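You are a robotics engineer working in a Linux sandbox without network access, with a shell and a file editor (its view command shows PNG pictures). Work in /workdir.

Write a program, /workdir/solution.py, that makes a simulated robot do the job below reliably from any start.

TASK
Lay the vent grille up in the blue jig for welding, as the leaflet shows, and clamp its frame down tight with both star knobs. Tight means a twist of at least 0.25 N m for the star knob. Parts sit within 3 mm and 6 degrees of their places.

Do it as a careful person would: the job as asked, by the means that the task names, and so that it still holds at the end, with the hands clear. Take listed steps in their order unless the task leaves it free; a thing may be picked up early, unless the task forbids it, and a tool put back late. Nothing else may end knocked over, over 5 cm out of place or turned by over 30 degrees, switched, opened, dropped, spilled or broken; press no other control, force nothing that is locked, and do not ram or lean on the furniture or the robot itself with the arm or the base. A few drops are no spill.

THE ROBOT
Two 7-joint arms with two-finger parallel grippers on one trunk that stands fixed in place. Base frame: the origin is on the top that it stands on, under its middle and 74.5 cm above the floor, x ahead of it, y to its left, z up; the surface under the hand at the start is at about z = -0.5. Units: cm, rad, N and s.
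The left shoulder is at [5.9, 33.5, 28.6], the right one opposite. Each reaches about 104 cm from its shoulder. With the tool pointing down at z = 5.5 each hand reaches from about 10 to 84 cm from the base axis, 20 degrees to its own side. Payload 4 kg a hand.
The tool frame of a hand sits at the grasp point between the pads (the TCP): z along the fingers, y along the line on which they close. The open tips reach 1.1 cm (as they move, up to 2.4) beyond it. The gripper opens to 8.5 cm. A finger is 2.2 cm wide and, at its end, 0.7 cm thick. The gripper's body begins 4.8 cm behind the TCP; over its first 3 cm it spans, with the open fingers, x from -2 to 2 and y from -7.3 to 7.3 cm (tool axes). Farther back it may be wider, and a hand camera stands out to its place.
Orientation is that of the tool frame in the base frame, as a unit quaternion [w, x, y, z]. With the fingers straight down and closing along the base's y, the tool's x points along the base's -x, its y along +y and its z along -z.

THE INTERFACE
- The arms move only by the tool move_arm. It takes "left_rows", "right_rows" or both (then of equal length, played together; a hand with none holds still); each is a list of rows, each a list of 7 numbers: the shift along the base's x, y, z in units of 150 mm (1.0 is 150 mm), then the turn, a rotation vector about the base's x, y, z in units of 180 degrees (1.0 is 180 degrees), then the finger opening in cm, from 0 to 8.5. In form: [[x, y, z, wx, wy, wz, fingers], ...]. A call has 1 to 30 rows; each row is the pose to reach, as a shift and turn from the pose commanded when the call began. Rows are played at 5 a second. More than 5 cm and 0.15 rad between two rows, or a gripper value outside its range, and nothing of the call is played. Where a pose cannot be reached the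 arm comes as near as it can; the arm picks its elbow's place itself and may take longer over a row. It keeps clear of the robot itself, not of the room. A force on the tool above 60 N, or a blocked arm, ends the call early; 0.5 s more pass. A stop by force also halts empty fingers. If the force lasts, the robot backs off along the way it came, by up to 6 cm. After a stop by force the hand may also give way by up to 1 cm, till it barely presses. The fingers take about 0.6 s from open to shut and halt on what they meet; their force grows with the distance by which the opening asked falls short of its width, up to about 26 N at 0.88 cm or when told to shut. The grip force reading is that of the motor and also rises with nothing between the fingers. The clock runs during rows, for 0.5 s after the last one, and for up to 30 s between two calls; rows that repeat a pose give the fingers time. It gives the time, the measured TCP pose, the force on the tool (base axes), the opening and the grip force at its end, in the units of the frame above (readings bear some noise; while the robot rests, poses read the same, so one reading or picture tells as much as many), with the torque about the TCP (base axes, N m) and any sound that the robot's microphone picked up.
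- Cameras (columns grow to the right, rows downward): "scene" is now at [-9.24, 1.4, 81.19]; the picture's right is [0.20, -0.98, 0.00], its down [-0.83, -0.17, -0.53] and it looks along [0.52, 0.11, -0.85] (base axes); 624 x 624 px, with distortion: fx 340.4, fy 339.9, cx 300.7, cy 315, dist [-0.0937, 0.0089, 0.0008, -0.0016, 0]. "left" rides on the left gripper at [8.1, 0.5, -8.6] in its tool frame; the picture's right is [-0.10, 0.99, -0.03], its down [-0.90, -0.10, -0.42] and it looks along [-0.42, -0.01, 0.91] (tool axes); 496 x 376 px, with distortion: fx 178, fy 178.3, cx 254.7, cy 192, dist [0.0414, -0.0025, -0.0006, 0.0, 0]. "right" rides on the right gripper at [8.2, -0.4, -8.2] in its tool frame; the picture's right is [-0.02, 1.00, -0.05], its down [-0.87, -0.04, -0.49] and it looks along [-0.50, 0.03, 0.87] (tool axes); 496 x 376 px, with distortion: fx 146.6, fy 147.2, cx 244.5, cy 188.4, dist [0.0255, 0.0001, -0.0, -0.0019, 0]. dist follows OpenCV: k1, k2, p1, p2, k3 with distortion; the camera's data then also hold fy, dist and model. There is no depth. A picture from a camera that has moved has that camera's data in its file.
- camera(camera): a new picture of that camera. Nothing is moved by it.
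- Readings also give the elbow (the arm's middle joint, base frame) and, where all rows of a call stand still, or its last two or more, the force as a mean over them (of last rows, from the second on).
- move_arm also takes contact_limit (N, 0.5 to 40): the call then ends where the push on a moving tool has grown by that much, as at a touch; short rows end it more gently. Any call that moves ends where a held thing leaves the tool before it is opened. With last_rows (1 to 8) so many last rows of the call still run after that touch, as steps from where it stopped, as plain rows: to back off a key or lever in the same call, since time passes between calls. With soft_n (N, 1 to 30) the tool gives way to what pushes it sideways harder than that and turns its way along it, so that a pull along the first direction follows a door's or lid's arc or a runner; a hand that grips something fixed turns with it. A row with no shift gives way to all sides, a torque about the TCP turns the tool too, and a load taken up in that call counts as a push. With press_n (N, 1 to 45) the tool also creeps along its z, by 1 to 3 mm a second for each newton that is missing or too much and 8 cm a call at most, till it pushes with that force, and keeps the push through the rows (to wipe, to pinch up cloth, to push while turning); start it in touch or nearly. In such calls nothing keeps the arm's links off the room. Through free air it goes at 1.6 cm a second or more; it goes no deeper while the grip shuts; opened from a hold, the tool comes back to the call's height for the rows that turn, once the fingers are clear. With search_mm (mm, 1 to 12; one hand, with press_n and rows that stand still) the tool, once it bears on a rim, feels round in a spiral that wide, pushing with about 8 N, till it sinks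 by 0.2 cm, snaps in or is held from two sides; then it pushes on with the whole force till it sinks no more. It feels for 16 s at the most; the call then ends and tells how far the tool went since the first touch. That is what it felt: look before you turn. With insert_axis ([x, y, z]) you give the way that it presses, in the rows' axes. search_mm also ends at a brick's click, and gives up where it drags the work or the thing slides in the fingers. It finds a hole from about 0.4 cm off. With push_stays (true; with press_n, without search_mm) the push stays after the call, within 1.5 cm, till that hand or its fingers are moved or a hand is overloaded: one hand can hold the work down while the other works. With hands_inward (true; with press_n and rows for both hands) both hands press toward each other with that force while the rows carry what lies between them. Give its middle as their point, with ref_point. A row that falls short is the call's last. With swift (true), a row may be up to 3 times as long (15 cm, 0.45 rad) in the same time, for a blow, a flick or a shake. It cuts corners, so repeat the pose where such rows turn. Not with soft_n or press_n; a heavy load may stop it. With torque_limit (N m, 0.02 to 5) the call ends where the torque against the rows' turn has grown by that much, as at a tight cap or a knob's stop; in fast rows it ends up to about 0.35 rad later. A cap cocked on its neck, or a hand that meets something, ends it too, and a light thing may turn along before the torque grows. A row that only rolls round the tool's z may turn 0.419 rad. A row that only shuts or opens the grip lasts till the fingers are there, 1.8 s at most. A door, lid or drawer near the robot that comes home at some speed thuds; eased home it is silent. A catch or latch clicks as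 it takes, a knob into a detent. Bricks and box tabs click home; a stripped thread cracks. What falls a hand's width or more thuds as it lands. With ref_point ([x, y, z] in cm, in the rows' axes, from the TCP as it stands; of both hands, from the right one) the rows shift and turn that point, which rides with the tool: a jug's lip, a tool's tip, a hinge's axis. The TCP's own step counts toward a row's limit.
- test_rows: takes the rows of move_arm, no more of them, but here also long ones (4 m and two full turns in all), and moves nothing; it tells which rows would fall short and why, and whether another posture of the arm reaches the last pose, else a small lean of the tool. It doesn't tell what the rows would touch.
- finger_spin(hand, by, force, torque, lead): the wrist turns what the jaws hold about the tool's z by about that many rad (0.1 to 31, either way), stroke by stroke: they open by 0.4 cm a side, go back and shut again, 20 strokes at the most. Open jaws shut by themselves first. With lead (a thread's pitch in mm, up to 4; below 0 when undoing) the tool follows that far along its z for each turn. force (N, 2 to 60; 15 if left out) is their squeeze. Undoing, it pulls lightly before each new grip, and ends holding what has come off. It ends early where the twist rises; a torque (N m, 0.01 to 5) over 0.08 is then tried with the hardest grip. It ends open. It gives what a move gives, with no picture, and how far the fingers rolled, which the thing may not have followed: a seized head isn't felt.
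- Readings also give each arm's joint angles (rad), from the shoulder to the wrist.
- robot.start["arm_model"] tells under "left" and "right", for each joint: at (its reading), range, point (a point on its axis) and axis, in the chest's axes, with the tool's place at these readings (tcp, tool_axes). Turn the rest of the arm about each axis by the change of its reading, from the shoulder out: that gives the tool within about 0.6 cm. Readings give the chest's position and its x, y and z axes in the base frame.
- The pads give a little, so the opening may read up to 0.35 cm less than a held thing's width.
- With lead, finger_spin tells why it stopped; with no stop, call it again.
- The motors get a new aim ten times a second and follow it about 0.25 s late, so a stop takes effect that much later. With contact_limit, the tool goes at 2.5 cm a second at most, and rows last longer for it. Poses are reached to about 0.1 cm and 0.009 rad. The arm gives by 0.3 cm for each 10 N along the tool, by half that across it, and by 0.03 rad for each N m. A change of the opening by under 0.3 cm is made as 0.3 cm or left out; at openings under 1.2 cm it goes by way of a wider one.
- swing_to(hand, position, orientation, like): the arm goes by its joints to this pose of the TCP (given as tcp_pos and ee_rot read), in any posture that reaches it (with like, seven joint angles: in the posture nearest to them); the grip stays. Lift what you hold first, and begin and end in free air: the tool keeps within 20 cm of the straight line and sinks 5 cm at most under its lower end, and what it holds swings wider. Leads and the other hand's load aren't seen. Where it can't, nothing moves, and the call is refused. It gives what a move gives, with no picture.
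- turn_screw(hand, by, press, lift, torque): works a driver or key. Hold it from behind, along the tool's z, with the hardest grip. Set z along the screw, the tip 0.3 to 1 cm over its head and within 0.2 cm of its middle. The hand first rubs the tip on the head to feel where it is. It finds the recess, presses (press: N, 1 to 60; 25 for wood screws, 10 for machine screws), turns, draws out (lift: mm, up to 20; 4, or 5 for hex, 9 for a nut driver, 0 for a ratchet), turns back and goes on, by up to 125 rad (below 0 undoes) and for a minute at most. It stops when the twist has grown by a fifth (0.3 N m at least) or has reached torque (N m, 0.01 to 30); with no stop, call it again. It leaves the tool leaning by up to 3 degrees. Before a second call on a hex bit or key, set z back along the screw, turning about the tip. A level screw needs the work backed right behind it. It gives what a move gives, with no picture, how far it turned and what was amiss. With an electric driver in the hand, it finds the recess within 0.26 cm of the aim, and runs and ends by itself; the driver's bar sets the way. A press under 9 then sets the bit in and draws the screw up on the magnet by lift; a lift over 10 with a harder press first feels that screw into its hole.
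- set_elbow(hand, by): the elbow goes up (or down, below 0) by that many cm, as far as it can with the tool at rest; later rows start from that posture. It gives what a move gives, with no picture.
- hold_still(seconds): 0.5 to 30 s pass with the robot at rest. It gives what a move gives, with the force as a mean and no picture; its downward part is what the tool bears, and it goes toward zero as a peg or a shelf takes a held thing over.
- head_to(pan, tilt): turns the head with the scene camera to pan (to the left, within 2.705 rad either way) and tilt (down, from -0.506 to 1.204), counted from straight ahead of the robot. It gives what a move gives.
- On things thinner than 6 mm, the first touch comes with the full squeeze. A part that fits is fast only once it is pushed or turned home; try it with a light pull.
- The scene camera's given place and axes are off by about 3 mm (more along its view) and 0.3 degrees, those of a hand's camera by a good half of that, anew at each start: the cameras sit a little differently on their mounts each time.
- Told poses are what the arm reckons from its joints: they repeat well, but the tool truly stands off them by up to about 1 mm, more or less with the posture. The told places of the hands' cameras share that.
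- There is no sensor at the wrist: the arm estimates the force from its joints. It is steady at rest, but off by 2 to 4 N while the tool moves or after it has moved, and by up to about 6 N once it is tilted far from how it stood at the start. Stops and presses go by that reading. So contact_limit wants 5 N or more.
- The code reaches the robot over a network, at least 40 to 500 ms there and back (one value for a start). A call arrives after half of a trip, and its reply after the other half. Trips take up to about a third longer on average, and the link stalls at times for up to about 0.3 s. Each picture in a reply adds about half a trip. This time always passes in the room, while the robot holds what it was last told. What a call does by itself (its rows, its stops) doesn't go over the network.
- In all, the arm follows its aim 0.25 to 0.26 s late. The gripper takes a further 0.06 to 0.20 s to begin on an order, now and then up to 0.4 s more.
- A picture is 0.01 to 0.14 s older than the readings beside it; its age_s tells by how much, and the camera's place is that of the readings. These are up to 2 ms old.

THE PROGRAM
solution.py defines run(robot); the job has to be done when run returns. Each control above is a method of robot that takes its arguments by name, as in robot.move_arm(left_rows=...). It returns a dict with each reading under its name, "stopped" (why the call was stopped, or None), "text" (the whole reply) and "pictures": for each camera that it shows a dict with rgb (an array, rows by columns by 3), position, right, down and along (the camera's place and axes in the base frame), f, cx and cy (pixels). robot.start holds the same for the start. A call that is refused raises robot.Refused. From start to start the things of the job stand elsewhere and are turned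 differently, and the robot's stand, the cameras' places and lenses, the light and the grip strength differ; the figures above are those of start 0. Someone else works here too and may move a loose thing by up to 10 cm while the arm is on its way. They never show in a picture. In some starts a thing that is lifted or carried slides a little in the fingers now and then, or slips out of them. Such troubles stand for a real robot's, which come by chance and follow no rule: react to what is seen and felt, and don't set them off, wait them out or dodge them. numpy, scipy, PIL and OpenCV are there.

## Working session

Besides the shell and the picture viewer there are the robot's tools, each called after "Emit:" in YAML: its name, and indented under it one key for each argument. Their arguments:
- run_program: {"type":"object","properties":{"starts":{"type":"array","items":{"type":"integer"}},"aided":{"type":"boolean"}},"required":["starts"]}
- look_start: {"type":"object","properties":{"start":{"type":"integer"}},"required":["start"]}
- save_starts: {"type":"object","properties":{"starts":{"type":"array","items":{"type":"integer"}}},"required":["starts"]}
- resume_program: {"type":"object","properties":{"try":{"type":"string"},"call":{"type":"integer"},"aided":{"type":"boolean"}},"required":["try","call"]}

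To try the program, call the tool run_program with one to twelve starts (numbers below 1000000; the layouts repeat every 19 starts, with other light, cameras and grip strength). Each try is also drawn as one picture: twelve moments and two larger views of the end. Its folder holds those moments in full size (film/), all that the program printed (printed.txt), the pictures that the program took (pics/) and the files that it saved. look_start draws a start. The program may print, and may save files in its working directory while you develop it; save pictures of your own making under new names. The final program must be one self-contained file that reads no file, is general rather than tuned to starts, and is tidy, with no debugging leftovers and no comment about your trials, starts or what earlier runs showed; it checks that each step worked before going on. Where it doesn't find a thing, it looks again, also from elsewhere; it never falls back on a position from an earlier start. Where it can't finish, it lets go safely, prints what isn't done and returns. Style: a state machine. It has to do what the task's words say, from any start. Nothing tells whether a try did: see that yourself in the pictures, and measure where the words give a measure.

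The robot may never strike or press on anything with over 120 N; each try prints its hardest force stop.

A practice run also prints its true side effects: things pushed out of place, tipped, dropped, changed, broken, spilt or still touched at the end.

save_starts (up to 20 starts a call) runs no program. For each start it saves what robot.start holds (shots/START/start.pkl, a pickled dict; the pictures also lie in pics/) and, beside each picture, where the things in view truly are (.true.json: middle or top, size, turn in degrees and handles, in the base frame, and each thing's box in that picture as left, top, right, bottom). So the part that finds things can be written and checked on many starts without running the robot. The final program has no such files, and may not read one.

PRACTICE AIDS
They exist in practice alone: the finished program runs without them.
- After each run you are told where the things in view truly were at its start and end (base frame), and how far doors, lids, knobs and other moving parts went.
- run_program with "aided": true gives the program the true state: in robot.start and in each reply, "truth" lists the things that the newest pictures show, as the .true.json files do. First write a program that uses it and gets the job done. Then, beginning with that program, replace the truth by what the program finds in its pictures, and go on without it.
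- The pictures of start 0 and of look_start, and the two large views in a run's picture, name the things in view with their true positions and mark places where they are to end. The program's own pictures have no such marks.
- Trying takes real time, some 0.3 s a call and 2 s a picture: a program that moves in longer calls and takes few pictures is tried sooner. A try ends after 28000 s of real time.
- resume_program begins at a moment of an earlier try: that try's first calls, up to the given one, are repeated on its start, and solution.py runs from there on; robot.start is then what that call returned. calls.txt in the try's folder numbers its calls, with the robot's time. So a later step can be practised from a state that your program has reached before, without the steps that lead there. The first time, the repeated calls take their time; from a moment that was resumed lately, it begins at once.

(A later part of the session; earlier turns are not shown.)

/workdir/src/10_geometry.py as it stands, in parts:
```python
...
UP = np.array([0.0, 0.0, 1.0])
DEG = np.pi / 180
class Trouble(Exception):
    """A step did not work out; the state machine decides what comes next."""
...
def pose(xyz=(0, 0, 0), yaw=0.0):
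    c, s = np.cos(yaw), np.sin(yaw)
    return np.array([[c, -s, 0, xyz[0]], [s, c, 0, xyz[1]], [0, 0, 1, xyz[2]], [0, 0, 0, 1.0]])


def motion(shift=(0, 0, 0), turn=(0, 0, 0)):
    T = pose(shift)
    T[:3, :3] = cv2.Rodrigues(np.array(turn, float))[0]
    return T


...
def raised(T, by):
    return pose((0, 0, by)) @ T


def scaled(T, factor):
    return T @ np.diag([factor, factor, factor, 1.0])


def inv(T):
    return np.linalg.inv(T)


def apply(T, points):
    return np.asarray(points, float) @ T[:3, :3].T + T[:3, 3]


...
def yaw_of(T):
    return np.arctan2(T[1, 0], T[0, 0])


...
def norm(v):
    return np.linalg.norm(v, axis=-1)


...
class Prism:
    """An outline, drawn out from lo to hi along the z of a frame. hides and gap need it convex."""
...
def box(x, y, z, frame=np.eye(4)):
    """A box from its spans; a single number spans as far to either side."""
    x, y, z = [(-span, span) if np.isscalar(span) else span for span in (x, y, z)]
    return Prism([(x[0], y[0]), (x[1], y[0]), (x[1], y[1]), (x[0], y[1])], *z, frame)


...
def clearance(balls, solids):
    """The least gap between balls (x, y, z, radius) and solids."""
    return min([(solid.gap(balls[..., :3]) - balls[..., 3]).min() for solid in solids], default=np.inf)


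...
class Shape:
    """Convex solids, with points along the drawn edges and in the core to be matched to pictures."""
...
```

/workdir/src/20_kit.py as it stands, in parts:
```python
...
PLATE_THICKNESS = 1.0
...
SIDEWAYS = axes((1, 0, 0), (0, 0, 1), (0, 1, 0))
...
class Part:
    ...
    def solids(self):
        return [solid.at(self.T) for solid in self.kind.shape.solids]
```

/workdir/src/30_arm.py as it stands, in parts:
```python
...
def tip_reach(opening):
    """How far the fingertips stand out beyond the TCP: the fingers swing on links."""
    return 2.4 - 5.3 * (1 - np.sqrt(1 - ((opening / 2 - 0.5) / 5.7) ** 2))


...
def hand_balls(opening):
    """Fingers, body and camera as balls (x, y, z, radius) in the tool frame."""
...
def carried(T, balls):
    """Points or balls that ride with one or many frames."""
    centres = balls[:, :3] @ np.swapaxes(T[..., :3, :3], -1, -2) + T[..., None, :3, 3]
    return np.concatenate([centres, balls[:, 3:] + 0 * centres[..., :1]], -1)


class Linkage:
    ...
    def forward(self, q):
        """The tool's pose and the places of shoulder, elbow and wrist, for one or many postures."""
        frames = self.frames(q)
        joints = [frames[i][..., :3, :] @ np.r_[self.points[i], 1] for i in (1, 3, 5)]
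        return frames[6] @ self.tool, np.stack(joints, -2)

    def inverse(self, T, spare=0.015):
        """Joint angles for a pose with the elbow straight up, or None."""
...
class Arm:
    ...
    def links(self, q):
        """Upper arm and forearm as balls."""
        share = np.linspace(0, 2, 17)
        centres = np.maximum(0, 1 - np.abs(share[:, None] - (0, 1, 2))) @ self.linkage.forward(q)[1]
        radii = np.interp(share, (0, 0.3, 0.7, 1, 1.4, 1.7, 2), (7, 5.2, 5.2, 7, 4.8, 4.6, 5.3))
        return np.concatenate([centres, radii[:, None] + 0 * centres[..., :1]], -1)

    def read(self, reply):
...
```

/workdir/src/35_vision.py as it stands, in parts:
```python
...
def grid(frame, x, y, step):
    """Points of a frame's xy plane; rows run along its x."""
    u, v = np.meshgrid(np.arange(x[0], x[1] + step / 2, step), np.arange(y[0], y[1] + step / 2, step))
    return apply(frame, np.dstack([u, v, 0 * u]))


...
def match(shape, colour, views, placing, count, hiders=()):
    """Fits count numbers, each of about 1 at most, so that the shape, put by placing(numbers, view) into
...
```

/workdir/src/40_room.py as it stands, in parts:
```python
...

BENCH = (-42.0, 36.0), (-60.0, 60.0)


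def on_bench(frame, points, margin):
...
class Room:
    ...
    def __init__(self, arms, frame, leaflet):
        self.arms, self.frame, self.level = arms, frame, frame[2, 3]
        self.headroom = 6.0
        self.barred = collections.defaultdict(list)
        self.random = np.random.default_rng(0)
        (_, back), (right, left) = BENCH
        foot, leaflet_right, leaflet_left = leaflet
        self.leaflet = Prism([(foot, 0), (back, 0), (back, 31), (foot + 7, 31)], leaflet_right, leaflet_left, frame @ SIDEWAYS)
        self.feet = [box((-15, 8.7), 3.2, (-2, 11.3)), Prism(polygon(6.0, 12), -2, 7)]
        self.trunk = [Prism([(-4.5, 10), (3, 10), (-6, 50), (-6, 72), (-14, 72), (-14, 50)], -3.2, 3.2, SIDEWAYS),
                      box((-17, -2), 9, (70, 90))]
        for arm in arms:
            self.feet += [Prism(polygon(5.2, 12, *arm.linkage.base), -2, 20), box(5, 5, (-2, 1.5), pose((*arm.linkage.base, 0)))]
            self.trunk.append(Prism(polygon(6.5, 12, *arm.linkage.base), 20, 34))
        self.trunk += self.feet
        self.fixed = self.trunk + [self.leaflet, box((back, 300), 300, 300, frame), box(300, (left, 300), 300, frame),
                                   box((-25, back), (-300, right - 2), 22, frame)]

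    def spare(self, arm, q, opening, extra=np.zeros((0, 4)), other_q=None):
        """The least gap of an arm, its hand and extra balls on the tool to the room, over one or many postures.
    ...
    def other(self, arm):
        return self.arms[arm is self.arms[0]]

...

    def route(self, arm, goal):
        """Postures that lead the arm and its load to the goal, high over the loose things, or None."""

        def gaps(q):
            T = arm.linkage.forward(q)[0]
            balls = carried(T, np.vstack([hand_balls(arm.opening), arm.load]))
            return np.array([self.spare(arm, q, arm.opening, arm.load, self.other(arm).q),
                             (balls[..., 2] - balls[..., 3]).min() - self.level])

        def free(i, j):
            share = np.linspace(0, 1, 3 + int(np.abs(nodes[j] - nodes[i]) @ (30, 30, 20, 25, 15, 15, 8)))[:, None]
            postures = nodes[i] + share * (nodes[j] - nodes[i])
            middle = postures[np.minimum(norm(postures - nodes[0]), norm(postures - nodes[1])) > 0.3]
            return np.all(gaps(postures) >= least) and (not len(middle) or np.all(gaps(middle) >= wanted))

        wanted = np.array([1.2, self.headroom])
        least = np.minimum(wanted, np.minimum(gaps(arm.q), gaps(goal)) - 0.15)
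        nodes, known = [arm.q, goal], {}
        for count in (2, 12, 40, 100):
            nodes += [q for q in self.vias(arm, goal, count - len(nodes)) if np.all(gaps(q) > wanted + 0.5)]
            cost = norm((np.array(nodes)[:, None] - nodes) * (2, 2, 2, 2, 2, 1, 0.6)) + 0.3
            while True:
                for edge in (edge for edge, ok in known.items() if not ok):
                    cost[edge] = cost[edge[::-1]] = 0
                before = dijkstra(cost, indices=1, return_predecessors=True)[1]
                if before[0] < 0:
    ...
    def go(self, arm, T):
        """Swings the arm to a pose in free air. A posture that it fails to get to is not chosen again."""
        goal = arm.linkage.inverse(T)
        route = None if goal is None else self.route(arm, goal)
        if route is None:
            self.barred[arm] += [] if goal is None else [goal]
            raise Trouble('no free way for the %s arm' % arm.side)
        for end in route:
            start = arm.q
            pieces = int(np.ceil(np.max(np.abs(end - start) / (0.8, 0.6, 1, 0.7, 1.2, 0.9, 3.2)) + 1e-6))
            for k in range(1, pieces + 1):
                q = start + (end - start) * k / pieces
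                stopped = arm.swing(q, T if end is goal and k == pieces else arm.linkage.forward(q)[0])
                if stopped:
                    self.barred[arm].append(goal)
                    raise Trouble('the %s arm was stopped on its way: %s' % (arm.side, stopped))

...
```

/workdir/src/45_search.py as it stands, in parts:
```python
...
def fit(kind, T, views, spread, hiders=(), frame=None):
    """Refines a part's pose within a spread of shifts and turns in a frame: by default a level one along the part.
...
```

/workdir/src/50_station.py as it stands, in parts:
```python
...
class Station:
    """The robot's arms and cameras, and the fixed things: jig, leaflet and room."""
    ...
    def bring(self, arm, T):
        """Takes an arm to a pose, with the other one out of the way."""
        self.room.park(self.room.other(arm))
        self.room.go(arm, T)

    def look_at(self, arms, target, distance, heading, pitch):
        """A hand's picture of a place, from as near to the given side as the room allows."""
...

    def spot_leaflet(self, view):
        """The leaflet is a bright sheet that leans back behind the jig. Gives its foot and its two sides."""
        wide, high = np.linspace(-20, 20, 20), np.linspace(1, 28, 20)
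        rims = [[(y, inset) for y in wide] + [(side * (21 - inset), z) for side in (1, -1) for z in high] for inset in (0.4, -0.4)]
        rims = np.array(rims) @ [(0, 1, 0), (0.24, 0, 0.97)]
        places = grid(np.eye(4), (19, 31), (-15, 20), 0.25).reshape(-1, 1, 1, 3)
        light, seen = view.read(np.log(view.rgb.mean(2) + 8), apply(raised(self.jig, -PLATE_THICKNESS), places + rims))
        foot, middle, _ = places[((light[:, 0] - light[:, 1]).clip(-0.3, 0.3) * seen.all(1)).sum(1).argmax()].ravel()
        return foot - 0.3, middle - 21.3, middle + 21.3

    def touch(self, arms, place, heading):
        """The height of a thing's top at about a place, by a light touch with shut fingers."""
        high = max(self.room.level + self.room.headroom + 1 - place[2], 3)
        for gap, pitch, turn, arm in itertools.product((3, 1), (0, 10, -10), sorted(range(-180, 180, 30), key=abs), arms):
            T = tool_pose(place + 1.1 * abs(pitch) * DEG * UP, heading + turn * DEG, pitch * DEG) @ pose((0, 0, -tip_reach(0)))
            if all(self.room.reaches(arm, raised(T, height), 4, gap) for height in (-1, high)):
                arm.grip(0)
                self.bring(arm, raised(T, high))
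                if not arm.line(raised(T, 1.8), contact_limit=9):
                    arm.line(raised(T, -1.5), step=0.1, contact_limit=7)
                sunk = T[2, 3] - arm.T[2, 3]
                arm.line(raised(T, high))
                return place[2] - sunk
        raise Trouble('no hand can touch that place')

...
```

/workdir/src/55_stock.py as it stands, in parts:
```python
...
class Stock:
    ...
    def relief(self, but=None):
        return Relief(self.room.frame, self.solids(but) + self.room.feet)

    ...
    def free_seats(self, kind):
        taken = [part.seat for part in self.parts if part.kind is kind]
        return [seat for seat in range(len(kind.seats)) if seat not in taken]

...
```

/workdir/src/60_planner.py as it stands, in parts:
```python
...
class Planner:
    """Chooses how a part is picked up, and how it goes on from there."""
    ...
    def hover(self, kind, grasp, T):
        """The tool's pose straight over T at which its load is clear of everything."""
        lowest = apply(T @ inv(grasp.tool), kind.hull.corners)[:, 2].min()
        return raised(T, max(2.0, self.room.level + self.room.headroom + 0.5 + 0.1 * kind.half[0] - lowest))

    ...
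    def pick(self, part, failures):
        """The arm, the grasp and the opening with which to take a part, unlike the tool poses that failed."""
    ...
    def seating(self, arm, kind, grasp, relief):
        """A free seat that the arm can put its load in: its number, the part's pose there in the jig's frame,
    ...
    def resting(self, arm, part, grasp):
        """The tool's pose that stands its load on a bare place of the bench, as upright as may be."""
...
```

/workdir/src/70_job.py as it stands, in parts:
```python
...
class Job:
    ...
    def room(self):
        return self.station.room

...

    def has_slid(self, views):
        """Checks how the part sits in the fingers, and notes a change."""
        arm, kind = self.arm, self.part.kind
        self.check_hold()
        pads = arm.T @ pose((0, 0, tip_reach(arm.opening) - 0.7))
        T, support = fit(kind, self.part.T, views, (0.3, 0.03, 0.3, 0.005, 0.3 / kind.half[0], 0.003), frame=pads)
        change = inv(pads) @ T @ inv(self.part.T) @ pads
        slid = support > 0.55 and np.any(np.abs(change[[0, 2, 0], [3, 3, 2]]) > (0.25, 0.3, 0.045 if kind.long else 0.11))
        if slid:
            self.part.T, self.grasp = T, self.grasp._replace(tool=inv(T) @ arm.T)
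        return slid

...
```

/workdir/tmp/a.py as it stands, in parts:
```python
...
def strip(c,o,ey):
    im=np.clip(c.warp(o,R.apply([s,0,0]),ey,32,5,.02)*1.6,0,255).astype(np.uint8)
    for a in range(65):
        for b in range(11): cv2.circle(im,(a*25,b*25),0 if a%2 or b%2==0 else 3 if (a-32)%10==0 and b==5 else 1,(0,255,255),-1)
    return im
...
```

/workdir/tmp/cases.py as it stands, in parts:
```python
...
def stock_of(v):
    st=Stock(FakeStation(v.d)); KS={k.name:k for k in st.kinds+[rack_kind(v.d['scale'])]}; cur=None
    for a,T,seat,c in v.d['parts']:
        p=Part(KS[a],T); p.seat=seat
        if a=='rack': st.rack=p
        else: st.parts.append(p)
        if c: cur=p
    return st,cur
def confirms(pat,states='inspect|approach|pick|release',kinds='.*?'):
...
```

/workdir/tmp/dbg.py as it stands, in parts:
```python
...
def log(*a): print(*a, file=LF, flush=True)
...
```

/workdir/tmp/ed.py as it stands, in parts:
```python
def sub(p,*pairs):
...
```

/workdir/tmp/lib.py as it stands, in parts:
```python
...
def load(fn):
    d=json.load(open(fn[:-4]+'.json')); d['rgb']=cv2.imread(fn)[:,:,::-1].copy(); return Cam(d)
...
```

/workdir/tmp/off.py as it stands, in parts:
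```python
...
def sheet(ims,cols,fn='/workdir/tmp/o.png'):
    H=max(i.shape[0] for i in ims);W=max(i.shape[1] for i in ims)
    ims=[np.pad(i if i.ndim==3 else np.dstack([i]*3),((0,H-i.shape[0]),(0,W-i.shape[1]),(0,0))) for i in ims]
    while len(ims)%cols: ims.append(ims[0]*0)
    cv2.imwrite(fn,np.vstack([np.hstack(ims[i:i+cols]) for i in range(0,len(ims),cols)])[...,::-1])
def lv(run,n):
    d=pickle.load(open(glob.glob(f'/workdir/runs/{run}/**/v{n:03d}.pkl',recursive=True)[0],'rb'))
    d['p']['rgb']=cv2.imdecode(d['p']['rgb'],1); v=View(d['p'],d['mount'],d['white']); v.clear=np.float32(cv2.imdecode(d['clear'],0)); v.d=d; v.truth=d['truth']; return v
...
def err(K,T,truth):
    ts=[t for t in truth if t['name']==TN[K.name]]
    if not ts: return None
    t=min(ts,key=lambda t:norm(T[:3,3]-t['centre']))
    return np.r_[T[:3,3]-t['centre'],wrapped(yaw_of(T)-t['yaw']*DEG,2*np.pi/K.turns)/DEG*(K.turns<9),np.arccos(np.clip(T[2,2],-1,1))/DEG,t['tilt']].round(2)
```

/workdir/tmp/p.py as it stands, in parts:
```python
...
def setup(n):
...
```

```bash
cd /workdir/tmp && cat > lf.py <<'E'
from off import *
# leaflet: first vs last scene view of each run
ims=[]
for run in sorted(glob.glob('/workdir/runs/'+sys.argv[1])):
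    name=run.split('/')[-1]; N=len(glob.glob(run+'/v*.pkl')); out=[]
    sc=[n for n in range(11,N) if pickle.load(open(run+'/v%03d.pkl'%n,'rb'))['cam']=='scene']
    for n in (sc[1],sc[len(sc)//2],sc[-2],sc[-1]):
        v=lv(name,n); S=Station.__new__(Station); S.jig=v.d['jig']; f,a,b=S.spot_leaflet(v); out.append((round(f,1),round((a+b)/2,1)))
    print(name,np.array(out).tolist())
E
python3 lf.py '01[012]_start*'
```

```text
010_start1 [[24.4, 2.0], [24.4, 2.0], [24.2, 2.0], [24.7, 2.2]]
010_start14 [[26.0, -0.8], [26.2, 1.2], [26.0, -0.8], [25.7, -1.0]]
010_start3 [[28.4, 0.2], [28.4, 0.2], [27.2, 0.8], [28.4, 0.2]]
010_start8 [[27.4, -0.8], [25.0, -0.2], [25.0, 0.0], [25.2, -0.8]]
011_start0 [[26.2, -0.5], [26.2, -0.5], [26.4, 0.5], [26.2, -0.5]]
011_start10 [[25.4, -2.8], [28.7, -2.2], [25.4, 14.2], [25.4, -2.5]]
011_start12 [[25.4, 2.2], [25.4, 2.2], [25.4, 2.5], [25.4, 2.2]]
011_start16 [[25.7, -1.0], [26.2, -1.2], [26.0, -1.2], [26.0, -1.2]]
011_start18 [[25.4, -2.2], [25.4, -2.2], [25.4, -2.2], [25.4, -2.8]]Traceback (most recent call last):
  File "/workdir/tmp/lf.py", line 7, in <module>
    for n in (sc[1],sc[len(sc)//2],sc[-2],sc[-1]):
              ~~^^^
IndexError: list index out of range
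```

```bash
cd /workdir/tmp && sed -n 95,118p ../runs/012_start4/calls.txt | tr '\n' ';'; cat > lf.py <<'E'
from off import *
ims=[]
for run in sorted(glob.glob('/workdir/runs/'+sys.argv[1])):
    name=run.split('/')[-1]; N=len(glob.glob(run+'/v*.pkl')); out=[]
    sc=[n for n in range(11,N) if pickle.load(open(run+'/v%03d.pkl'%n,'rb'))['cam']=='scene']
    if len(sc)<8: continue
    v=lv(name,sc[1]); S=Station.__new__(Station); S.jig=v.d['jig']; f,a,b=S.spot_leaflet(v)
    F=raised(S.jig,-1)
    pts=grid(np.eye(4),(-26,26),(-3,33),0.3); P=np.dstack([f+.3+.24*pts[...,1],(a+b)/2-pts[...,0],.97*pts[...,1]])[::-1]
    for n in (sc[1],sc[-1]):
        v=lv(name,n); im,_=v.read(v.rgb,apply(F,P)); im=np.uint8(np.clip(im*120/np.median(v.rgb),0,255)).copy()
        for x in (-21,21):
            for y in (0,29.7): cv2.circle(im,(int((x+26)/.3),int((33-y)/.3)),1,(255,0,0),-1)
        cv2.putText(im,name[1:3]+' '+name[9:],(3,9),0,.35,(255,255,0)); ims.append(im)
sheet(ims,6)
E
python3 lf.py '01[012]_start*'
python3 - <<'E'
from p import *
st,sk=setup(4); a=st.arms[0]; v=lv('012_start4',24); w=lv('012_start4',25); K=sk.kinds[0]
P=[T for n,T,s,c in v.d['parts'] if c][0]; g=inv(P)@v.d['tool']
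A=v.d['tool'].copy(); A[2,3]=11; q0=a.linkage.inverse(A); q1=a.linkage.inverse(w.d['tool']); print(q0,q1)
for off in (0,7,-7):
    load=carried(inv(g),np.array([(x+off,0,0,1) for x in np.linspace(-14.3,14.3,9)]))
    q=np.linspace(q0,q1,50); T=a.linkage.forward(q)[0]
    print(off,clearance(carried(T,load),[st.room.leaflet]),clearance(carried(T,hand_balls(2)),[st.room.leaflet]),clearance(a.links(q),[st.room.leaflet]))
E
```

```text
95 301.8 s camera;96 311.0 s swing_to;97 319.6 s swing_to;98 319.7 s camera;99 321.5 s move_arm;100 324.0 s move_arm;101 326.6 s move_arm;102 326.6 s camera;103 328.4 s move_arm;104 332.1 s move_arm;105 336.9 s swing_to;106 346.0 s swing_to;107 346.0 s camera;108 346.1 s camera;109 348.5 s move_arm;110 352.0 s move_arm;111 352.8 s move_arm;112 353.5 s move_arm;113 355.6 s move_arm;114 356.3 s move_arm;115 357.2 s move_arm;116 358.9 s move_arm;117 359.6 s move_arm;118 360.4 s move_arm;[-0.576  0.276  0.     2.365  0.124  0.665 -2.797] [ 0.092  0.406  0.     2.121 -0.299  0.588  1.552]
0 0.453040180048923 7.023696166118275 15.314715775027171
7 -5.862723016810385 7.023696166118275 15.314715775027171
-7 5.761676084097239 7.023696166118275 15.314715775027171
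```

View /workdir/tmp/o.png

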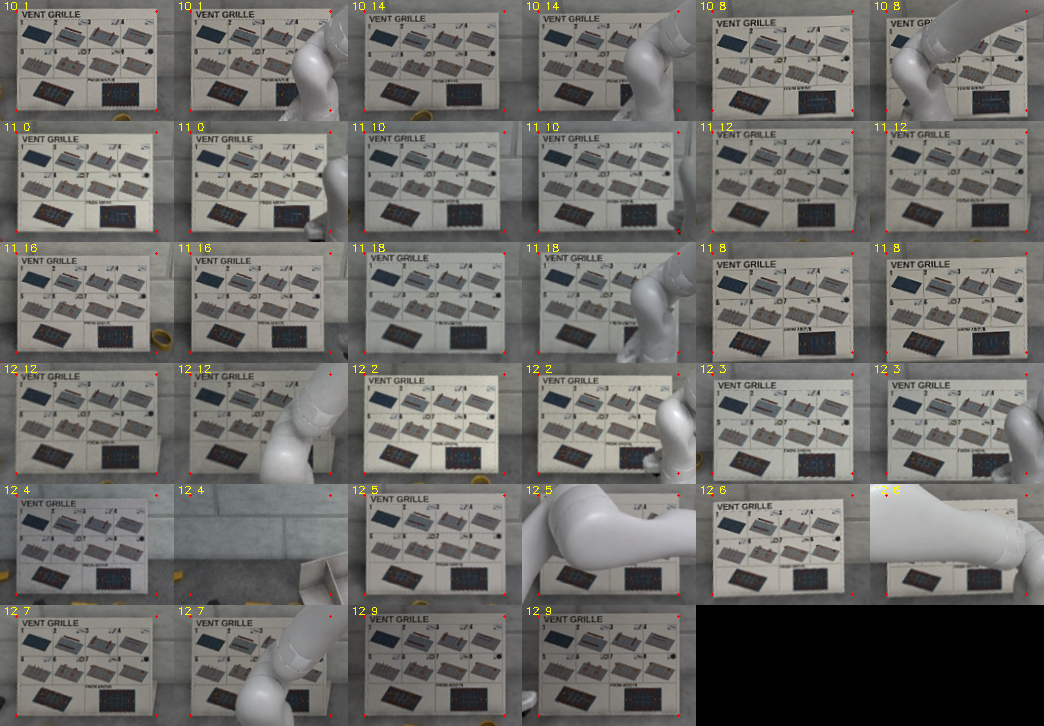

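```bash
cd /workdir/tmp && cat ed.py && python3 - <<'E'
from ed import *
sub('50', ('    def spot_leaflet','    def touch'), '''    def spot_leaflet(self, view):
        """The leaflet is a bright sheet that leans back behind the jig. Gives a frame at its foot, scaled to its size."""
        bench, lean = raised(self.jig, -PLATE_THICKNESS), motion(turn=(0, LEAFLET_LEAN, 0))
        wide, high = np.linspace(-20, 20, 20), np.linspace(1, 28, 20)
        rims = [[(0, y, inset) for y in wide] + [(0, side * (21 - inset), z) for side in (1, -1) for z in high] for inset in (0.8, -0.8)]
        places = grid(np.eye(4), (19, 31), (-10, 10), 0.25).reshape(-1, 1, 1, 3)
        light, seen = view.read(np.log(view.rgb.mean(2) + 8), apply(bench, places + apply(lean, rims)))
        foot = places[((light[:, 0] - light[:, 1]).clip(-0.3, 0.3) * seen.all(1)).sum(1).argmax()].ravel()

        def placed(x):
            return bench @ scaled(pose(foot + (0.7 * x[0], 0.5 * x[1], 0), 0.04 * x[2]), 1 + 0.02 * x[3])

        sheet = Shape(1, [box(0.05, 21, (0, 29.7), lean)])
        return placed(match(sheet, 'white', [view], lambda x, v: inv(v.T) @ placed(x), 4)[0])

''')
sub('40', '''        foot, leaflet_right, leaflet_left = leaflet
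        self.leaflet = Prism([(foot, 0), (back, 0), (back, 31), (foot + 7, 31)], leaflet_right, leaflet_left, frame @ SIDEWAYS)
''','''        self.leaflet = Prism([(-0.3, 0), (15, 0), (15, 30), (30 * LEAFLET_LEAN - 0.6, 30)], -21.5, 21.5, leaflet @ SIDEWAYS)
''','''BENCH = (-42.0, 36.0), (-60.0, 60.0)
''','''BENCH = (-42.0, 36.0), (-60.0, 60.0)
LEAFLET_LEAN = 0.245
''')
E
cat > lf.py <<'E'
from off import *
ims=[]; seen=set()
for run in sorted(glob.glob('/workdir/runs/'+sys.argv[1]))[::-1]:
    name=run.split('/')[-1]; N=len(glob.glob(run+'/v*.pkl')); out=[]
    if name[9:] in seen or N<20: continue
    seen.add(name[9:])
    V=[lv(name,n) for n in range(0,19)]; v=V[12]; S=Station.__new__(Station); S.jig=v.d['jig']; L=S.spot_leaflet(v); R=inv(S.jig)@L
    L0=inv(S.jig)@S.spot_leaflet(V[0])
    # free fit with all views
    sh=Shape(1,[box(.05,21,(0,29.7))]); HV=[w for w in V[12:]]
    def pl(x): return L@scaled(pose((.3*x[0],.3*x[1],.1*x[6]),.02*x[2]),1+.01*x[3])@motion(turn=(0,LEAFLET_LEAN+.03*x[4],0))@np.diag([1,1,1+.02*x[5],1])
    x,_,_,f=match(sh,'white',HV,lambda x,v:inv(v.T)@pl(x),7)
    print(name,'kit %.3f'%v.d['scale'],R[:2,3].round(1),'yaw %.1f size %.3f'%(yaw_of(R)/DEG,R[2,2]),'| v0',(L0-R)[:2,3].round(1),'%.1f'%((yaw_of(L0)-yaw_of(R))/DEG),'| free',(x*(.3,.3,.02/DEG,1,.03/DEG,2,.1)).round(1),'%.2f'%f.mean())
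    pts=grid(np.eye(4),(-26,26),(-3,33),0.3); P=np.dstack([0*pts[...,1],-pts[...,0],pts[...,1]])[::-1]
    for v in (V[12],V[15]):
        im,ok=v.read(v.rgb,apply(L@motion(turn=(0,LEAFLET_LEAN,0)),P)); im=np.uint8(np.clip(im*120/np.median(v.rgb),0,255)).copy()
        for x in (-21,0,21):
            for y in (0,15,29.7): cv2.circle(im,(int((x+26)/.3),int((33-y)/.3)),1,(255,0,0),-1)
        cv2.putText(im,name[1:3]+' '+name[9:],(3,9),0,.35,(255,255,0)); ims.append(im)
sheet(ims,6)
E
python3 lf.py '01[012]_start*'
```

```text
def sub(p,*pairs):
    import glob
    p=glob.glob('/workdir/src/'+p+'*')[0] if p[0].isdigit() else '/workdir/'+p
    s=open(p).read()
    for a,b in zip(pairs[::2],pairs[1::2]):
        if isinstance(a,tuple):
            i=s.index(a[0]); j=s.index(a[1],i) if a[1] else len(s); s=s[:i]+b+s[j:]; continue
        assert s.count(a)==1,(p,a,s.count(a)); s=s.replace(a,b)
    open(p,'w').write(s)
012_start9 kit 1.061 [23.5  3.1] yaw 0.4 size 1.012 | v0 [-0.1 -0.1] 0.2 | free [-0.7 -0.1 -0.1 -0.9  0.6  1.8  0.1] 0.98
012_start7 kit 0.965 [27.1  0.4] yaw 0.1 size 0.971 | v0 [-0.6  0.8] -1.1 | free [-0.8 -0.3 -0.  -0.9  0.5  2.3 -0. ] 0.98
012_start6 kit 0.989 [29.1  5.2] yaw 0.4 size 0.970 | v0 [-2.3 -0.4] 1.6 | free [-0.2 -0.3  1.7 -1.1 -1.8 -7.3 -0. ] 0.70
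012_start5 kit 1.056 [26.8 -0. ] yaw 0.1 size 1.003 | v0 [-1.   0.8] -0.3 | free [-0.7  0.  -0.  -1.   0.1  2.2  0.1] 0.97
012_start4 kit 1.070 [24.9  1.4] yaw -0.1 size 0.948 | v0 [-1.9  1. ] -0.2 | free [-0.7 -0.   0.1 -0.5  1.3  0.9  0.1] 0.98
012_start3 kit 0.995 [27.  0.] yaw 0.1 size 0.978 | v0 [0.6 0.6] -0.3 | free [-0.9 -0.1 -0.2 -1.   0.6  1.8  0.2] 0.99
012_start2 kit 0.955 [23.7  2.6] yaw -0.2 size 0.969 | v0 [-0.7  0.3] 0.2 | free [-0.9 -0.1 -0.  -0.9  0.5  1.7  0.3] 0.99
012_start12 kit 0.991 [26.6  2.6] yaw 0.3 size 1.016 | v0 [-0.3  0.3] -0.8 | free [-0.6 -0.1 -0.  -0.5  0.9  1.3 -0. ] 0.93
011_start8 kit 0.979 [25.9 -0.9] yaw 1.8 size 0.984 | v0 [0. 1.] -0.1 | free [-0.8 -0.   0.  -0.5  1.1  1.3  0.1] 1.00
011_start18 kit 1.026 [26.1 -2.2] yaw -0.5 size 0.999 | v0 [0.1 1. ] 0.3 | free [-0.7 -0.2  0.4 -1.   0.5  1.9  0.1] 0.99
011_start16 kit 1.014 [26.3 -0.4] yaw -0.0 size 0.969 | v0 [0.9 0.7] -0.2 | free [-0.   0.4  0.1 -1.8  1.   1.   0.1] 1.00
011_start10 kit 1.041 [26.7 -2.1] yaw 0.9 size 0.976 | v0 [-0.2  0.2] -0.3 | free [-0.8  0.   0.  -0.9  0.4  1.9  0.1] 1.00
011_start0 kit 0.938 [27.1  0. ] yaw -0.1 size 0.972 | v0 [-0.5  1. ] -0.3 | free [-0.8  0.   0.1 -0.5  0.9  1.4  0.1] 1.00
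010_start14 kit 1.075 [27.1  0.3] yaw 0.8 size 0.963 | v0 [0.7 0.5] -0.0 | free [-0.7 -0.1 -0.1 -0.5  1.1  1.3 -0. ] 0.99
010_start1 kit 0.971 [24.9  1.5] yaw 0.2 size 1.022 | v0 [0.1 0.8] 0.4 | free [-0.1  0.5 -0.  -2.   1.   1.5  0.1] 0.97
```

View /workdir/tmp/o.png

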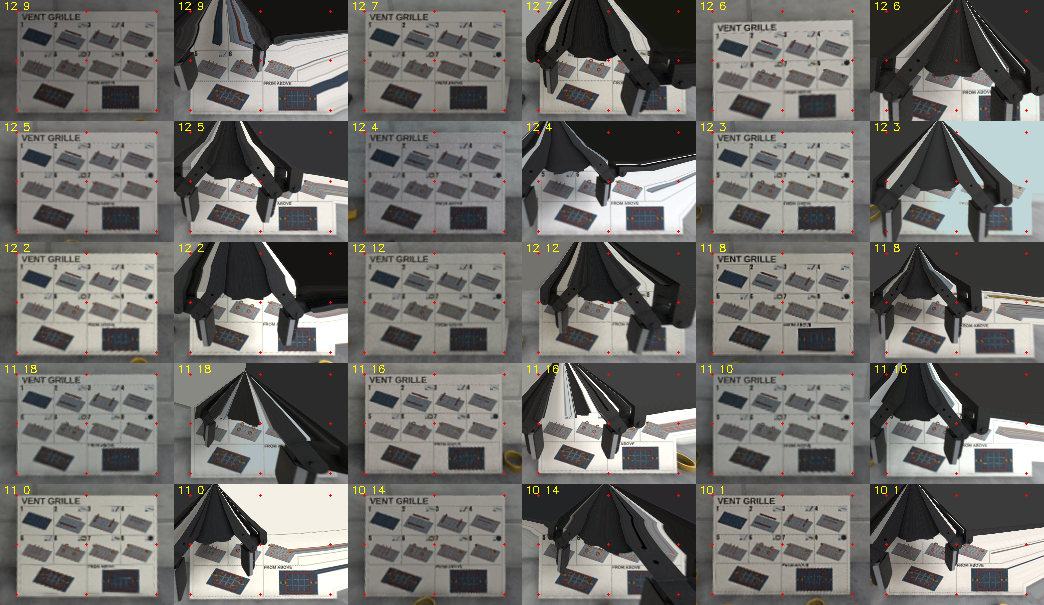

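```bash
cd /workdir/tmp && python3 - <<'E'
from ed import *
sub('50', ('    def spot_leaflet','    def touch'), '''    def spot_leaflet(self, view):
        """The leaflet is a bright sheet that leans back behind the jig. Gives a frame at its foot, scaled to its size."""
        bench, light = raised(self.jig, -PLATE_THICKNESS), np.log(view.rgb.mean(2) + 8)
        (half, height), shares = LEAFLET, np.linspace(0.03, 0.97, 20)

        def contrasts(feet, yaw, size, reach):
            rims = [[(0, half * (2 * share - 1), z) for share in shares for z in (inset, height - inset)]
                    + [(0, y, height * share) for share in shares for y in (half - inset, inset - half)] for inset in (reach, -reach)]
            rims = apply(scaled(pose(yaw=yaw), size) @ motion(turn=(0, LEAFLET_LEAN, 0)), rims)
            values, seen = view.read(light, apply(bench, feet[:, None, None] + rims))
            return ((values[:, 0] - values[:, 1]).clip(-0.2, 0.2) * seen.all(1)).sum(1)

        foot, yaw, size = np.array([25.0, 0, 0]), 0.0, 0.98
        for wide, step, reach in ((1, 0.4, 0.7), (0.25, 0.15, 0.35)):
            feet = grid(pose(foot), (-7 * wide, 7 * wide), (-10 * wide, 10 * wide), step).reshape(-1, 3)
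            shapes = list(itertools.product(yaw + np.linspace(-0.2, 0.2, 7) * step, size + np.linspace(-0.15, 0.15, 7) * step))
            scores = np.array([contrasts(feet, *shape, reach) for shape in shapes])
            (yaw, size), foot = shapes[scores.max(1).argmax()], feet[scores.max(0).argmax()]
        return bench @ scaled(pose(foot, yaw), size)

''')
sub('40', '''        self.leaflet = Prism([(-0.3, 0), (15, 0), (15, 30), (30 * LEAFLET_LEAN - 0.6, 30)], -21.5, 21.5, leaflet @ SIDEWAYS)
''','''        lean, _, top = apply(motion(turn=(0, LEAFLET_LEAN, 0)), LEAFLET[1] * UP)
        half = LEAFLET[0] + 0.4
        self.leaflet = Prism([(-0.4, 0), (15, 0), (15, top + 0.5), (lean - 0.3, top + 0.5)], -half, half, leaflet @ SIDEWAYS)
''','LEAFLET_LEAN = 0.245','LEAFLET, LEAFLET_LEAN = (21.0, 30.2), 15 * DEG')
E
sed -i 's/(0,29.7))\]); HV/(0,30.2))]); HV/; s/for y in (0,15,29.7)/for y in (0,15,30.2)/' lf.py; time python3 lf.py '01[012]_start*'
```

```text
012_start9 kit 1.061 [22.8  2.9] yaw -0.0 size 0.998 | v0 [0.4 0.5] 0.6 | free [-0.   0.1  0.3  0.4 -0.4  0.2  0.1] 0.98
012_start7 kit 0.965 [26.5  0.2] yaw 0.6 size 0.965 | v0 [-0.1  0.7] 0.0 | free [-0.1 -0.1 -0.6 -0.3 -0.4  0.6  0. ] 0.97
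012_start6 kit 0.989 [25.1  4.2] yaw 1.0 size 0.925 | v0 [ 1.6 -0.2] 0.4 | free [ 0.2  0.2  1.1  0.4  0.1 -0.3  0.2] 0.99
012_start5 kit 1.056 [25.9 -0.1] yaw -0.4 size 0.993 | v0 [-0.   0.3] -0.2 | free [ 0.1  0.1  0.4 -0.1 -0.7  0.4  0.1] 0.97
012_start4 kit 1.070 [24.   1.3] yaw 0.0 size 0.945 | v0 [-1.2  0.8] -1.0 | free [ 0.2  0.1 -0.  -0.2  0.4 -0.9  0.1] 0.98
012_start3 kit 0.995 [26.3 -0.3] yaw -0.6 size 0.965 | v0 [0.4 0.8] -0.4 | free [-0.2  0.3  0.5  0.3 -0.3  0.1  0.2] 0.99
012_start2 kit 0.955 [22.6  2.3] yaw -1.5 size 0.960 | v0 [ 0.5 -0.1] 1.7 | free [ 0.2  0.2  1.3  0.  -0.2 -0.2  0.3] 0.99
012_start12 kit 0.991 [25.8  2.5] yaw 0.6 size 1.012 | v0 [0. 0.] -0.0 | free [ 0.1  0.  -0.3 -0.2 -0.1 -0.3  0. ] 0.92
011_start8 kit 0.979 [24.8 -1. ] yaw 0.6 size 0.980 | v0 [1.  0.6] 1.0 | free [ 0.3  0.1  1.3 -0.3 -0.2 -0.   0.1] 1.00
011_start18 kit 1.026 [25.5 -2.5] yaw -1.0 size 0.985 | v0 [0.5 0.7] -0.0 | free [-0.1  0.2  0.8  0.3 -0.6  0.3  0.1] 0.99
011_start16 kit 1.014 [26.   0.1] yaw -0.0 size 0.953 | v0 [0.6 0.2] -0.4 | free [ 0.2 -0.1  0.  -0.3 -0.1 -0.5  0.1] 1.00
011_start10 kit 1.041 [25.9 -2.1] yaw 1.5 size 0.973 | v0 [ 0.5 -0.3] -1.7 | free [-0.   0.  -0.7 -0.6 -0.4  0.1  0.2] 1.00
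011_start0 kit 0.938 [26.2 -0.2] yaw -1.1 size 0.958 | v0 [0.4 0.4] 0.8 | free [ 0.1  0.3  1.2  0.8 -0.4 -0.   0.1] 1.00
010_start14 kit 1.075 [26.3  0. ] yaw 1.1 size 0.960 | v0 [1.1 0.7] -0.0 | free [ 0.1  0.2 -0.4 -0.2  0.1 -0.3  0. ] 0.99
010_start1 kit 0.971 [24.6  1.9] yaw -0.6 size 0.998 | v0 [0.5 0.1] 0.6 | free [ 0.2  0.1  0.8  0.3 -0.  -0.   0.1] 0.97
real	0m40.129s
user	0m44.128s
sys	0m1.382s
```

```bash
cd /workdir/tmp && python3 - <<'E'
from ed import *
sub('40', ('    def route','        nodes, known'), '''    def route(self, arm, goal, wary):
        """Postures that lead the arm and its load to the goal, high over the loose things, or None.
        A wary route also keeps well off the leaflet, and leaves room for a load that sticks out further than thought."""
        overhang = arm.load + 0.35 * (arm.load - arm.load[::-1])

        def gaps(q):
            balls = carried(arm.linkage.forward(q)[0], np.vstack([hand_balls(arm.opening), arm.load]))
            return np.array([(balls[..., 2] - balls[..., 3]).min() - self.level, clearance(balls, [self.leaflet]),
                             *(self.spare(arm, q, arm.opening, load, self.other(arm).q) for load in (arm.load, overhang))])

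        def free(i, j):
            postures = np.linspace(nodes[i], nodes[j], 3 + int(np.abs(nodes[j] - nodes[i]) @ (30, 30, 20, 25, 15, 15, 8)))
            near = norm(postures[:, None] - nodes[:2]) < 0.3
            return all(np.all(gaps(postures[np.all(near == ends, 1)]) >= np.min([wanted, *at_ends[ends]], 0))
                       for ends in np.unique(near, axis=0))

        wanted = np.array([self.headroom, 3.0, 1.2, 1.2] if wary else [self.headroom, 1.2, 1.2, -np.inf])
        at_ends = np.array([gaps(arm.q), gaps(goal)]) - 0.15
''', '''        route = None if goal is None else self.route(arm, goal)
''','''        route = None if goal is None else self.route(arm, goal, True) or self.route(arm, goal, False)
''')
E
cat cases.py; cat par.sh
cat > r.py <<'E'
from p import *
for n in eval(sys.argv[1]):
    st,sk=setup(n); pl=Planner(sk); o=[]; room=st.room; tot=[0,0,0]
    def go(arm,T):
        q=arm.linkage.inverse(T); t=time.time(); r=room.route(arm,q,True)
        if r is None:
            r=room.route(arm,q,False); o.append('%s:%s %s(%.0fs)'%(K.name,stage,'unwary' if r else 'NONE',time.time()-t))
        if r is None: raise Trouble('none')
        tot[0]+=1; tot[1]+=len(r); tot[2]+=time.time()-t; arm.q=q; arm.T=arm.aim=T
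    room.go=go; st.look=lambda a:None
    for a in st.arms: a.grip=lambda f,a=a:setattr(a,'opening',f)
    while sk.wanted():
        K=sk.wanted(); ps=[p for p in sk.parts if p.kind is K and p.seat is None]
        if not ps: sk.parts.append(Part(K,T0)); continue
        p=min(ps,key=lambda p:norm((p.T-st.jig)[:2,3])); T0=p.T; s=None
        room.headroom = max(solid.corners[:, 2].max() for solid in sk.solids()) + 0.7 - room.level
        try:
            a,g,op=pl.pick(p,[]); s=pl.seating(a,K,g,sk.relief(p)); T=p.T@g.tool
            stage='inspect'; st.look_at([a,room.other(a)],p.T[:3,3],10,yaw_of(T)+K.long*np.pi/2,-20)
            stage='approach'; st.bring(a,pl.hover(K,g,T)); a.opening=g.width
            radius = max(K.half[1:]); a.load=carried(inv(g.tool),np.array([(x, 0, 0, radius) for x in np.linspace(-1, 1, 9) * (K.half[0] - radius)]))
            stage='aim' if s else 'put'; go(a,pl.hover(K,g,st.jig@s[1]@g.tool if s else pl.resting(a,p,g)))
        except Trouble as e: o.append(str(e))
        a.load=np.zeros((0,4)); a.opening=8.5
        p.seat=s[0] if s else sk.free_seats(K)[0]; p.T=st.jig@K.seats[p.seat]
    print(n,np.round(tot),' '.join(o),flush=True)
E
export OMP_NUM_THREADS=1 OPENBLAS_NUM_THREADS=1; (timeout 560 python3 r.py "range(0,19,2)" & timeout 560 python3 r.py "range(1,19,2)"; wait)
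```

```text
from off import *
import re,functools
class FakeRoom:
    def __init__(s,jig,S):
        s.frame=raised(jig,-S); s.level=s.frame[2,3]; s.random=np.random.default_rng(0)
        s.feet=[box((-15, 8.7), 3.2, (-2, 11.3)), Prism(polygon(6.0, 12), -2, 7)]+[Prism(polygon(5.2,12,5.9,y),-2,20) for y in (33.5,-33.5)]
        s.fixed=s.feet+[box((25,300),21,300,s.frame)]
class FakeStation:
    def __init__(s,d):
        s.jig,s.scale=d['jig'],d['scale']; s.room=FakeRoom(s.jig,s.scale); s.jig_shape=js(s.scale)
js=functools.lru_cache(None)(jig_shape); kit=functools.lru_cache(None)(kit); rack_kind=functools.lru_cache(None)(rack_kind)
import off; off.kit=kit
def stock_of(v):
    st=Stock(FakeStation(v.d)); KS={k.name:k for k in st.kinds+[rack_kind(v.d['scale'])]}; cur=None
    for a,T,seat,c in v.d['parts']:
        p=Part(KS[a],T); p.seat=seat
        if a=='rack': st.rack=p
        else: st.parts.append(p)
        if c: cur=p
    return st,cur
def confirms(pat,states='inspect|approach|pick|release',kinds='.*?'):
    for f in sorted(glob.glob('/workdir/runs/%s/log.txt'%pat)):
        run=f.split('/')[-2]; seen=set()
        for l in open(f):
            m=re.match(r'  fit (%s) (%s) v(\d+)'%(states,kinds),l)
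            if m and m[3] not in seen:
                seen.add(m[3]); v=lv(run,int(m[3]))
                if v.truth is None: break
                st,cur=stock_of(v); v.n=int(m[3])
                if cur: yield run,m[1],v,st,cur
#!/bin/bash
export OMP_NUM_THREADS=1 OPENBLAS_NUM_THREADS=1; cd /workdir/tmp
python3 $1 "$2" 0,2 "${@:3}" > g1.txt 2>&1 & python3 $1 "$2" 1,2 "${@:3}" > g2.txt 2>&1; wait; cat g1.txt g2.txt | sort -s -k1,1n -k2,2n
0 [57. 68.  2.] 
1 [57. 80.  4.] 
2 [58. 75.  3.] 
3 [57. 66.  2.] 
5 [59. 69.  2.] 
4 [58. 78.  4.] 
7 [55. 71.  3.] 
6 [59. 69.  3.] 
8 [59. 70.  3.] 
9 [58. 82.  4.] 
10 [58. 65.  2.] 
11 [58. 70.  2.] 
13 [56. 70.  2.] 
12 [53. 70.  3.] knob:approach NONE(13s) none
15 [59. 69.  3.] 
14 [56. 69.  3.] 
17 [58. 70.  2.] 
16 [57. 71.  2.] 
18 [57. 73.  4.] 
```

```bash
cd /workdir/tmp && sed -i "s/        if r is None: raise Trouble('none')/        if r is None:\n            for x in (arm.q,q): TT=arm.linkage.forward(x)[0]; B=carried(TT,hand_balls(arm.opening)); print(arm.side,x,TT[:3,3],room.spare(arm,x,arm.opening),room.spare(arm,x,arm.opening,other_q=room.other(arm).q),clearance(B,[room.leaflet]),(B[:,2]-B[:,3]).min()-room.level,room.headroom)\n            raise Trouble('none')/" r.py; python3 r.py "[12]"
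```

```text
left [ 1.548  0.593  0.     2.02  -1.415  0.143 -1.48 ] [  2.788 -21.329   9.518] 2.068060784682894 2.068060784682894 31.067896553598363 9.298281071111484 5.434020618556701
left [1.67  0.657 0.    1.928 0.946 0.061 2.111] [  1.699 -24.544   8.396] 1.1051546411140336 1.1051546411140336 30.68021714772281 8.175915384272157 5.434020618556701
12 [53. 70.  3.] knob:approach NONE(13s) none
```

```bash
cd /workdir/tmp && cat > b2.py <<'E'
from cases import *
rng=np.random.default_rng(0); R=collections.defaultdict(list); a,b=eval(sys.argv[2]); i=0
for run,state,v,st,p in confirms(sys.argv[1],'has_slid','.*?'):
    i+=1
    if i%b!=a: continue
    K=p.kind; prev=lv(run,v.n-1)
    if prev.d['cam']=='scene': continue
    T0=v.d['tool']@inv(prev.d['tool'])@stock_of(prev)[1].T
    e=err(K,T0,v.truth)
    pads=v.d['tool']@pose((0,0,tip_reach(2*K.half[1])-.7)); views=[v,lv(run,v.n+1)]
    sp=np.array((0.3,0.03,0.3,0.005,0.3/K.half[0],0.003))
    T,s=fit(K,T0,views,sp,frame=pads); T1,s0=fit(K,T0,views,sp*(.15,1,.15,1,.15,1),frame=pads)
    c=inv(pads)@T@inv(T0)@pads; c1=inv(pads)@T1@inv(T0)@pads
    print(run[:3],run[9:],v.n,K.name.replace(' ','_'),'%.2f %.2f'%(s0,s),*np.round((c1[0,3],c1[2,3],c1[0,2]/DEG,c[0,3],c[2,3],c[0,2]/DEG),2),*(e[:3]@pads[:3,:3]).round(2)[[0,2]],e[5])
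E
./par.sh b2.py '01[12]_start*' > b2.txt; python3 - <<'E'
import numpy as np,collections
np.set_printoptions(precision=2,suppress=True,linewidth=200)
R=collections.defaultdict(list)
for l in open('/workdir/tmp/b2.txt'):
    w=l.split(); x=np.array(w[4:],float); R[w[3]].append(x)
    if x[0]<.55 or abs(x[5])>.25 or abs(x[6])>.35 or abs(x[7])>5 or abs(x[8:10]).max()>.3 or x[10]>2: print(l.strip())
for k,r in R.items(): r=np.array(r); print(k,len(r),'s0 min/5%/med',np.percentile(r[:,0],(0,5,50)),'s1-s0 max',(r[:,1]-r[:,0]).max().round(2),'mean',r[:,5:8].mean(0),'sd',r[:,5:8].std(0))
E
```

```text
011 0 131 knob 0.87 0.93 0.04 0.03 2.37 0.13 -0.1 5.42 -40.21 -6.14 0.0
011 8 72 short_bar 0.96 0.95 0.01 0.01 -0.03 0.13 0.46 0.27 0.01 -0.5 1.0
011 8 128 knob 0.90 0.91 -0.04 -0.02 2.62 0.01 -0.07 3.32 31.01 -5.95 0.0
011 10 174 knob 0.75 0.79 0.01 0.07 -0.08 -0.09 0.2 -1.46 -0.1 -3.95 0.0
011 12 65 short_bar 0.59 0.59 0.01 -0.01 -0.05 0.04 -0.11 -1.7 -0.1 -1.43 13.0
011 16 25 long_tube 0.98 1.02 0.05 0.1 0.04 0.11 0.37 0.63 -0.06 -0.11 0.0
011 16 165 knob 0.93 0.97 -0.05 0.02 1.2 -0.16 0.15 0.26 0.1 -3.87 0.0
011 18 77 short_bar 0.95 1.01 -0.01 0.0 0.02 -0.09 0.32 2.8 0.17 -0.68 5.0
011 18 31 long_tube 0.85 0.93 0.04 0.09 0.01 0.06 0.55 0.64 0.05 -0.32 0.0
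011 18 152 knob 0.82 0.85 -0.0 0.01 1.91 0.14 -0.14 3.72 -28.01 -6.39 0.0
012 2 139 knob 0.83 0.64 0.02 0.01 0.51 -0.28 0.38 -2.46 27.18 -3.91 0.0
012 2 155 knob 0.92 0.92 0.0 0.04 2.54 -0.01 0.06 3.1 -15.63 -3.97 0.0
012 3 131 knob 0.75 0.84 -0.06 0.03 1.15 -0.26 0.42 -24.34 -26.93 -6.23 0.0
012 3 139 knob 0.90 0.91 -0.01 -0.0 2.65 0.09 -0.1 4.36 36.71 -6.15 0.0
012 4 25 long_tube 0.33 0.38 -0.01 0.05 -0.1 -0.1 0.29 -2.0 -6.95 -1.59 3.0
012 5 63 short_tube 0.90 0.90 0.03 0.04 -0.04 0.04 0.13 -0.33 -0.01 -0.01 180.0
012 5 87 short_bar 1.04 1.04 -0.03 0.02 0.0 -0.03 0.25 -0.25 -0.1 -0.41 0.0
012 5 148 knob 0.88 0.88 -0.01 0.07 0.96 -0.06 0.14 0.57 30.15 -4.01 0.0
012 6 128 knob 0.92 0.79 -0.01 -0.04 0.61 0.01 -0.06 1.11 28.47 -3.92 0.0
012 6 49 long_bar 0.95 0.94 0.07 0.04 0.05 0.07 -0.37 -1.13 -0.11 -0.02 2.0
012 7 140 knob 0.93 1.00 0.0 -0.03 2.02 0.14 -0.2 4.4 -31.89 -3.73 0.0
012 7 31 long_tube 0.92 0.78 0.0 0.04 -0.08 -0.13 0.48 -1.79 0.06 -0.01 1.0
012 7 132 knob 0.85 0.90 0.01 0.02 0.7 0.0 0.04 1.06 15.75 -3.78 0.0
012 9 175 knob 0.74 0.91 -0.06 0.02 1.89 -0.21 0.41 -24.74 6.1 -6.53 0.0
012 9 205 knob 0.80 0.87 -0.08 0.01 2.64 -0.22 0.4 -24.62 6.9 -6.21 57.0
012 9 153 knob 0.83 0.88 -0.06 0.04 2.12 -0.13 0.42 -25.35 0.08 -0.11 0.0
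012 9 189 knob 0.73 0.94 0.01 0.07 0.3 -0.17 0.43 -25.32 0.09 0.02 0.0
012 9 219 knob 0.89 0.87 -0.05 0.04 1.47 -0.04 0.39 -24.98 6.65 -6.23 57.0
012 12 49 long_bar 0.85 0.85 0.04 -0.02 -0.04 0.28 -0.09 0.44 -0.12 0.0 0.0
012 12 115 knob 0.87 0.87 -0.08 -0.04 1.56 -0.11 -0.02 1.76 38.19 -6.38 0.0
long_tube 29 s0 min/5%/med [0.33 0.79 0.98] s1-s0 max 0.08 mean [-0.    0.23 -0.1 ] sd [0.09 0.1  0.65]
short_tube 28 s0 min/5%/med [0.79 0.83 0.96] s1-s0 max 0.05 mean [-0.02  0.14 -0.22] sd [0.05 0.08 0.36]
long_bar 27 s0 min/5%/med [0.74 0.79 0.86] s1-s0 max 0.07 mean [ 0.01  0.03 -0.19] sd [0.11 0.14 0.64]
short_bar 39 s0 min/5%/med [0.59 0.89 0.98] s1-s0 max 0.09 mean [-0.03  0.12 -0.09] sd [0.08 0.11 0.77]
ring 49 s0 min/5%/med [0.85 0.9  0.98] s1-s0 max 0.03 mean [ 0.    0.01 -0.06] sd [0.06 0.05 0.34]
clamp 24 s0 min/5%/med [0.69 0.86 1.01] s1-s0 max 0.05 mean [-0.01  0.08 -0.33] sd [0.07 0.08 0.64]
knob 30 s0 min/5%/med [0.72 0.72 0.87] s1-s0 max 0.21 mean [-0.04  0.09 -3.05] sd [ 0.12  0.2  11.07]
```

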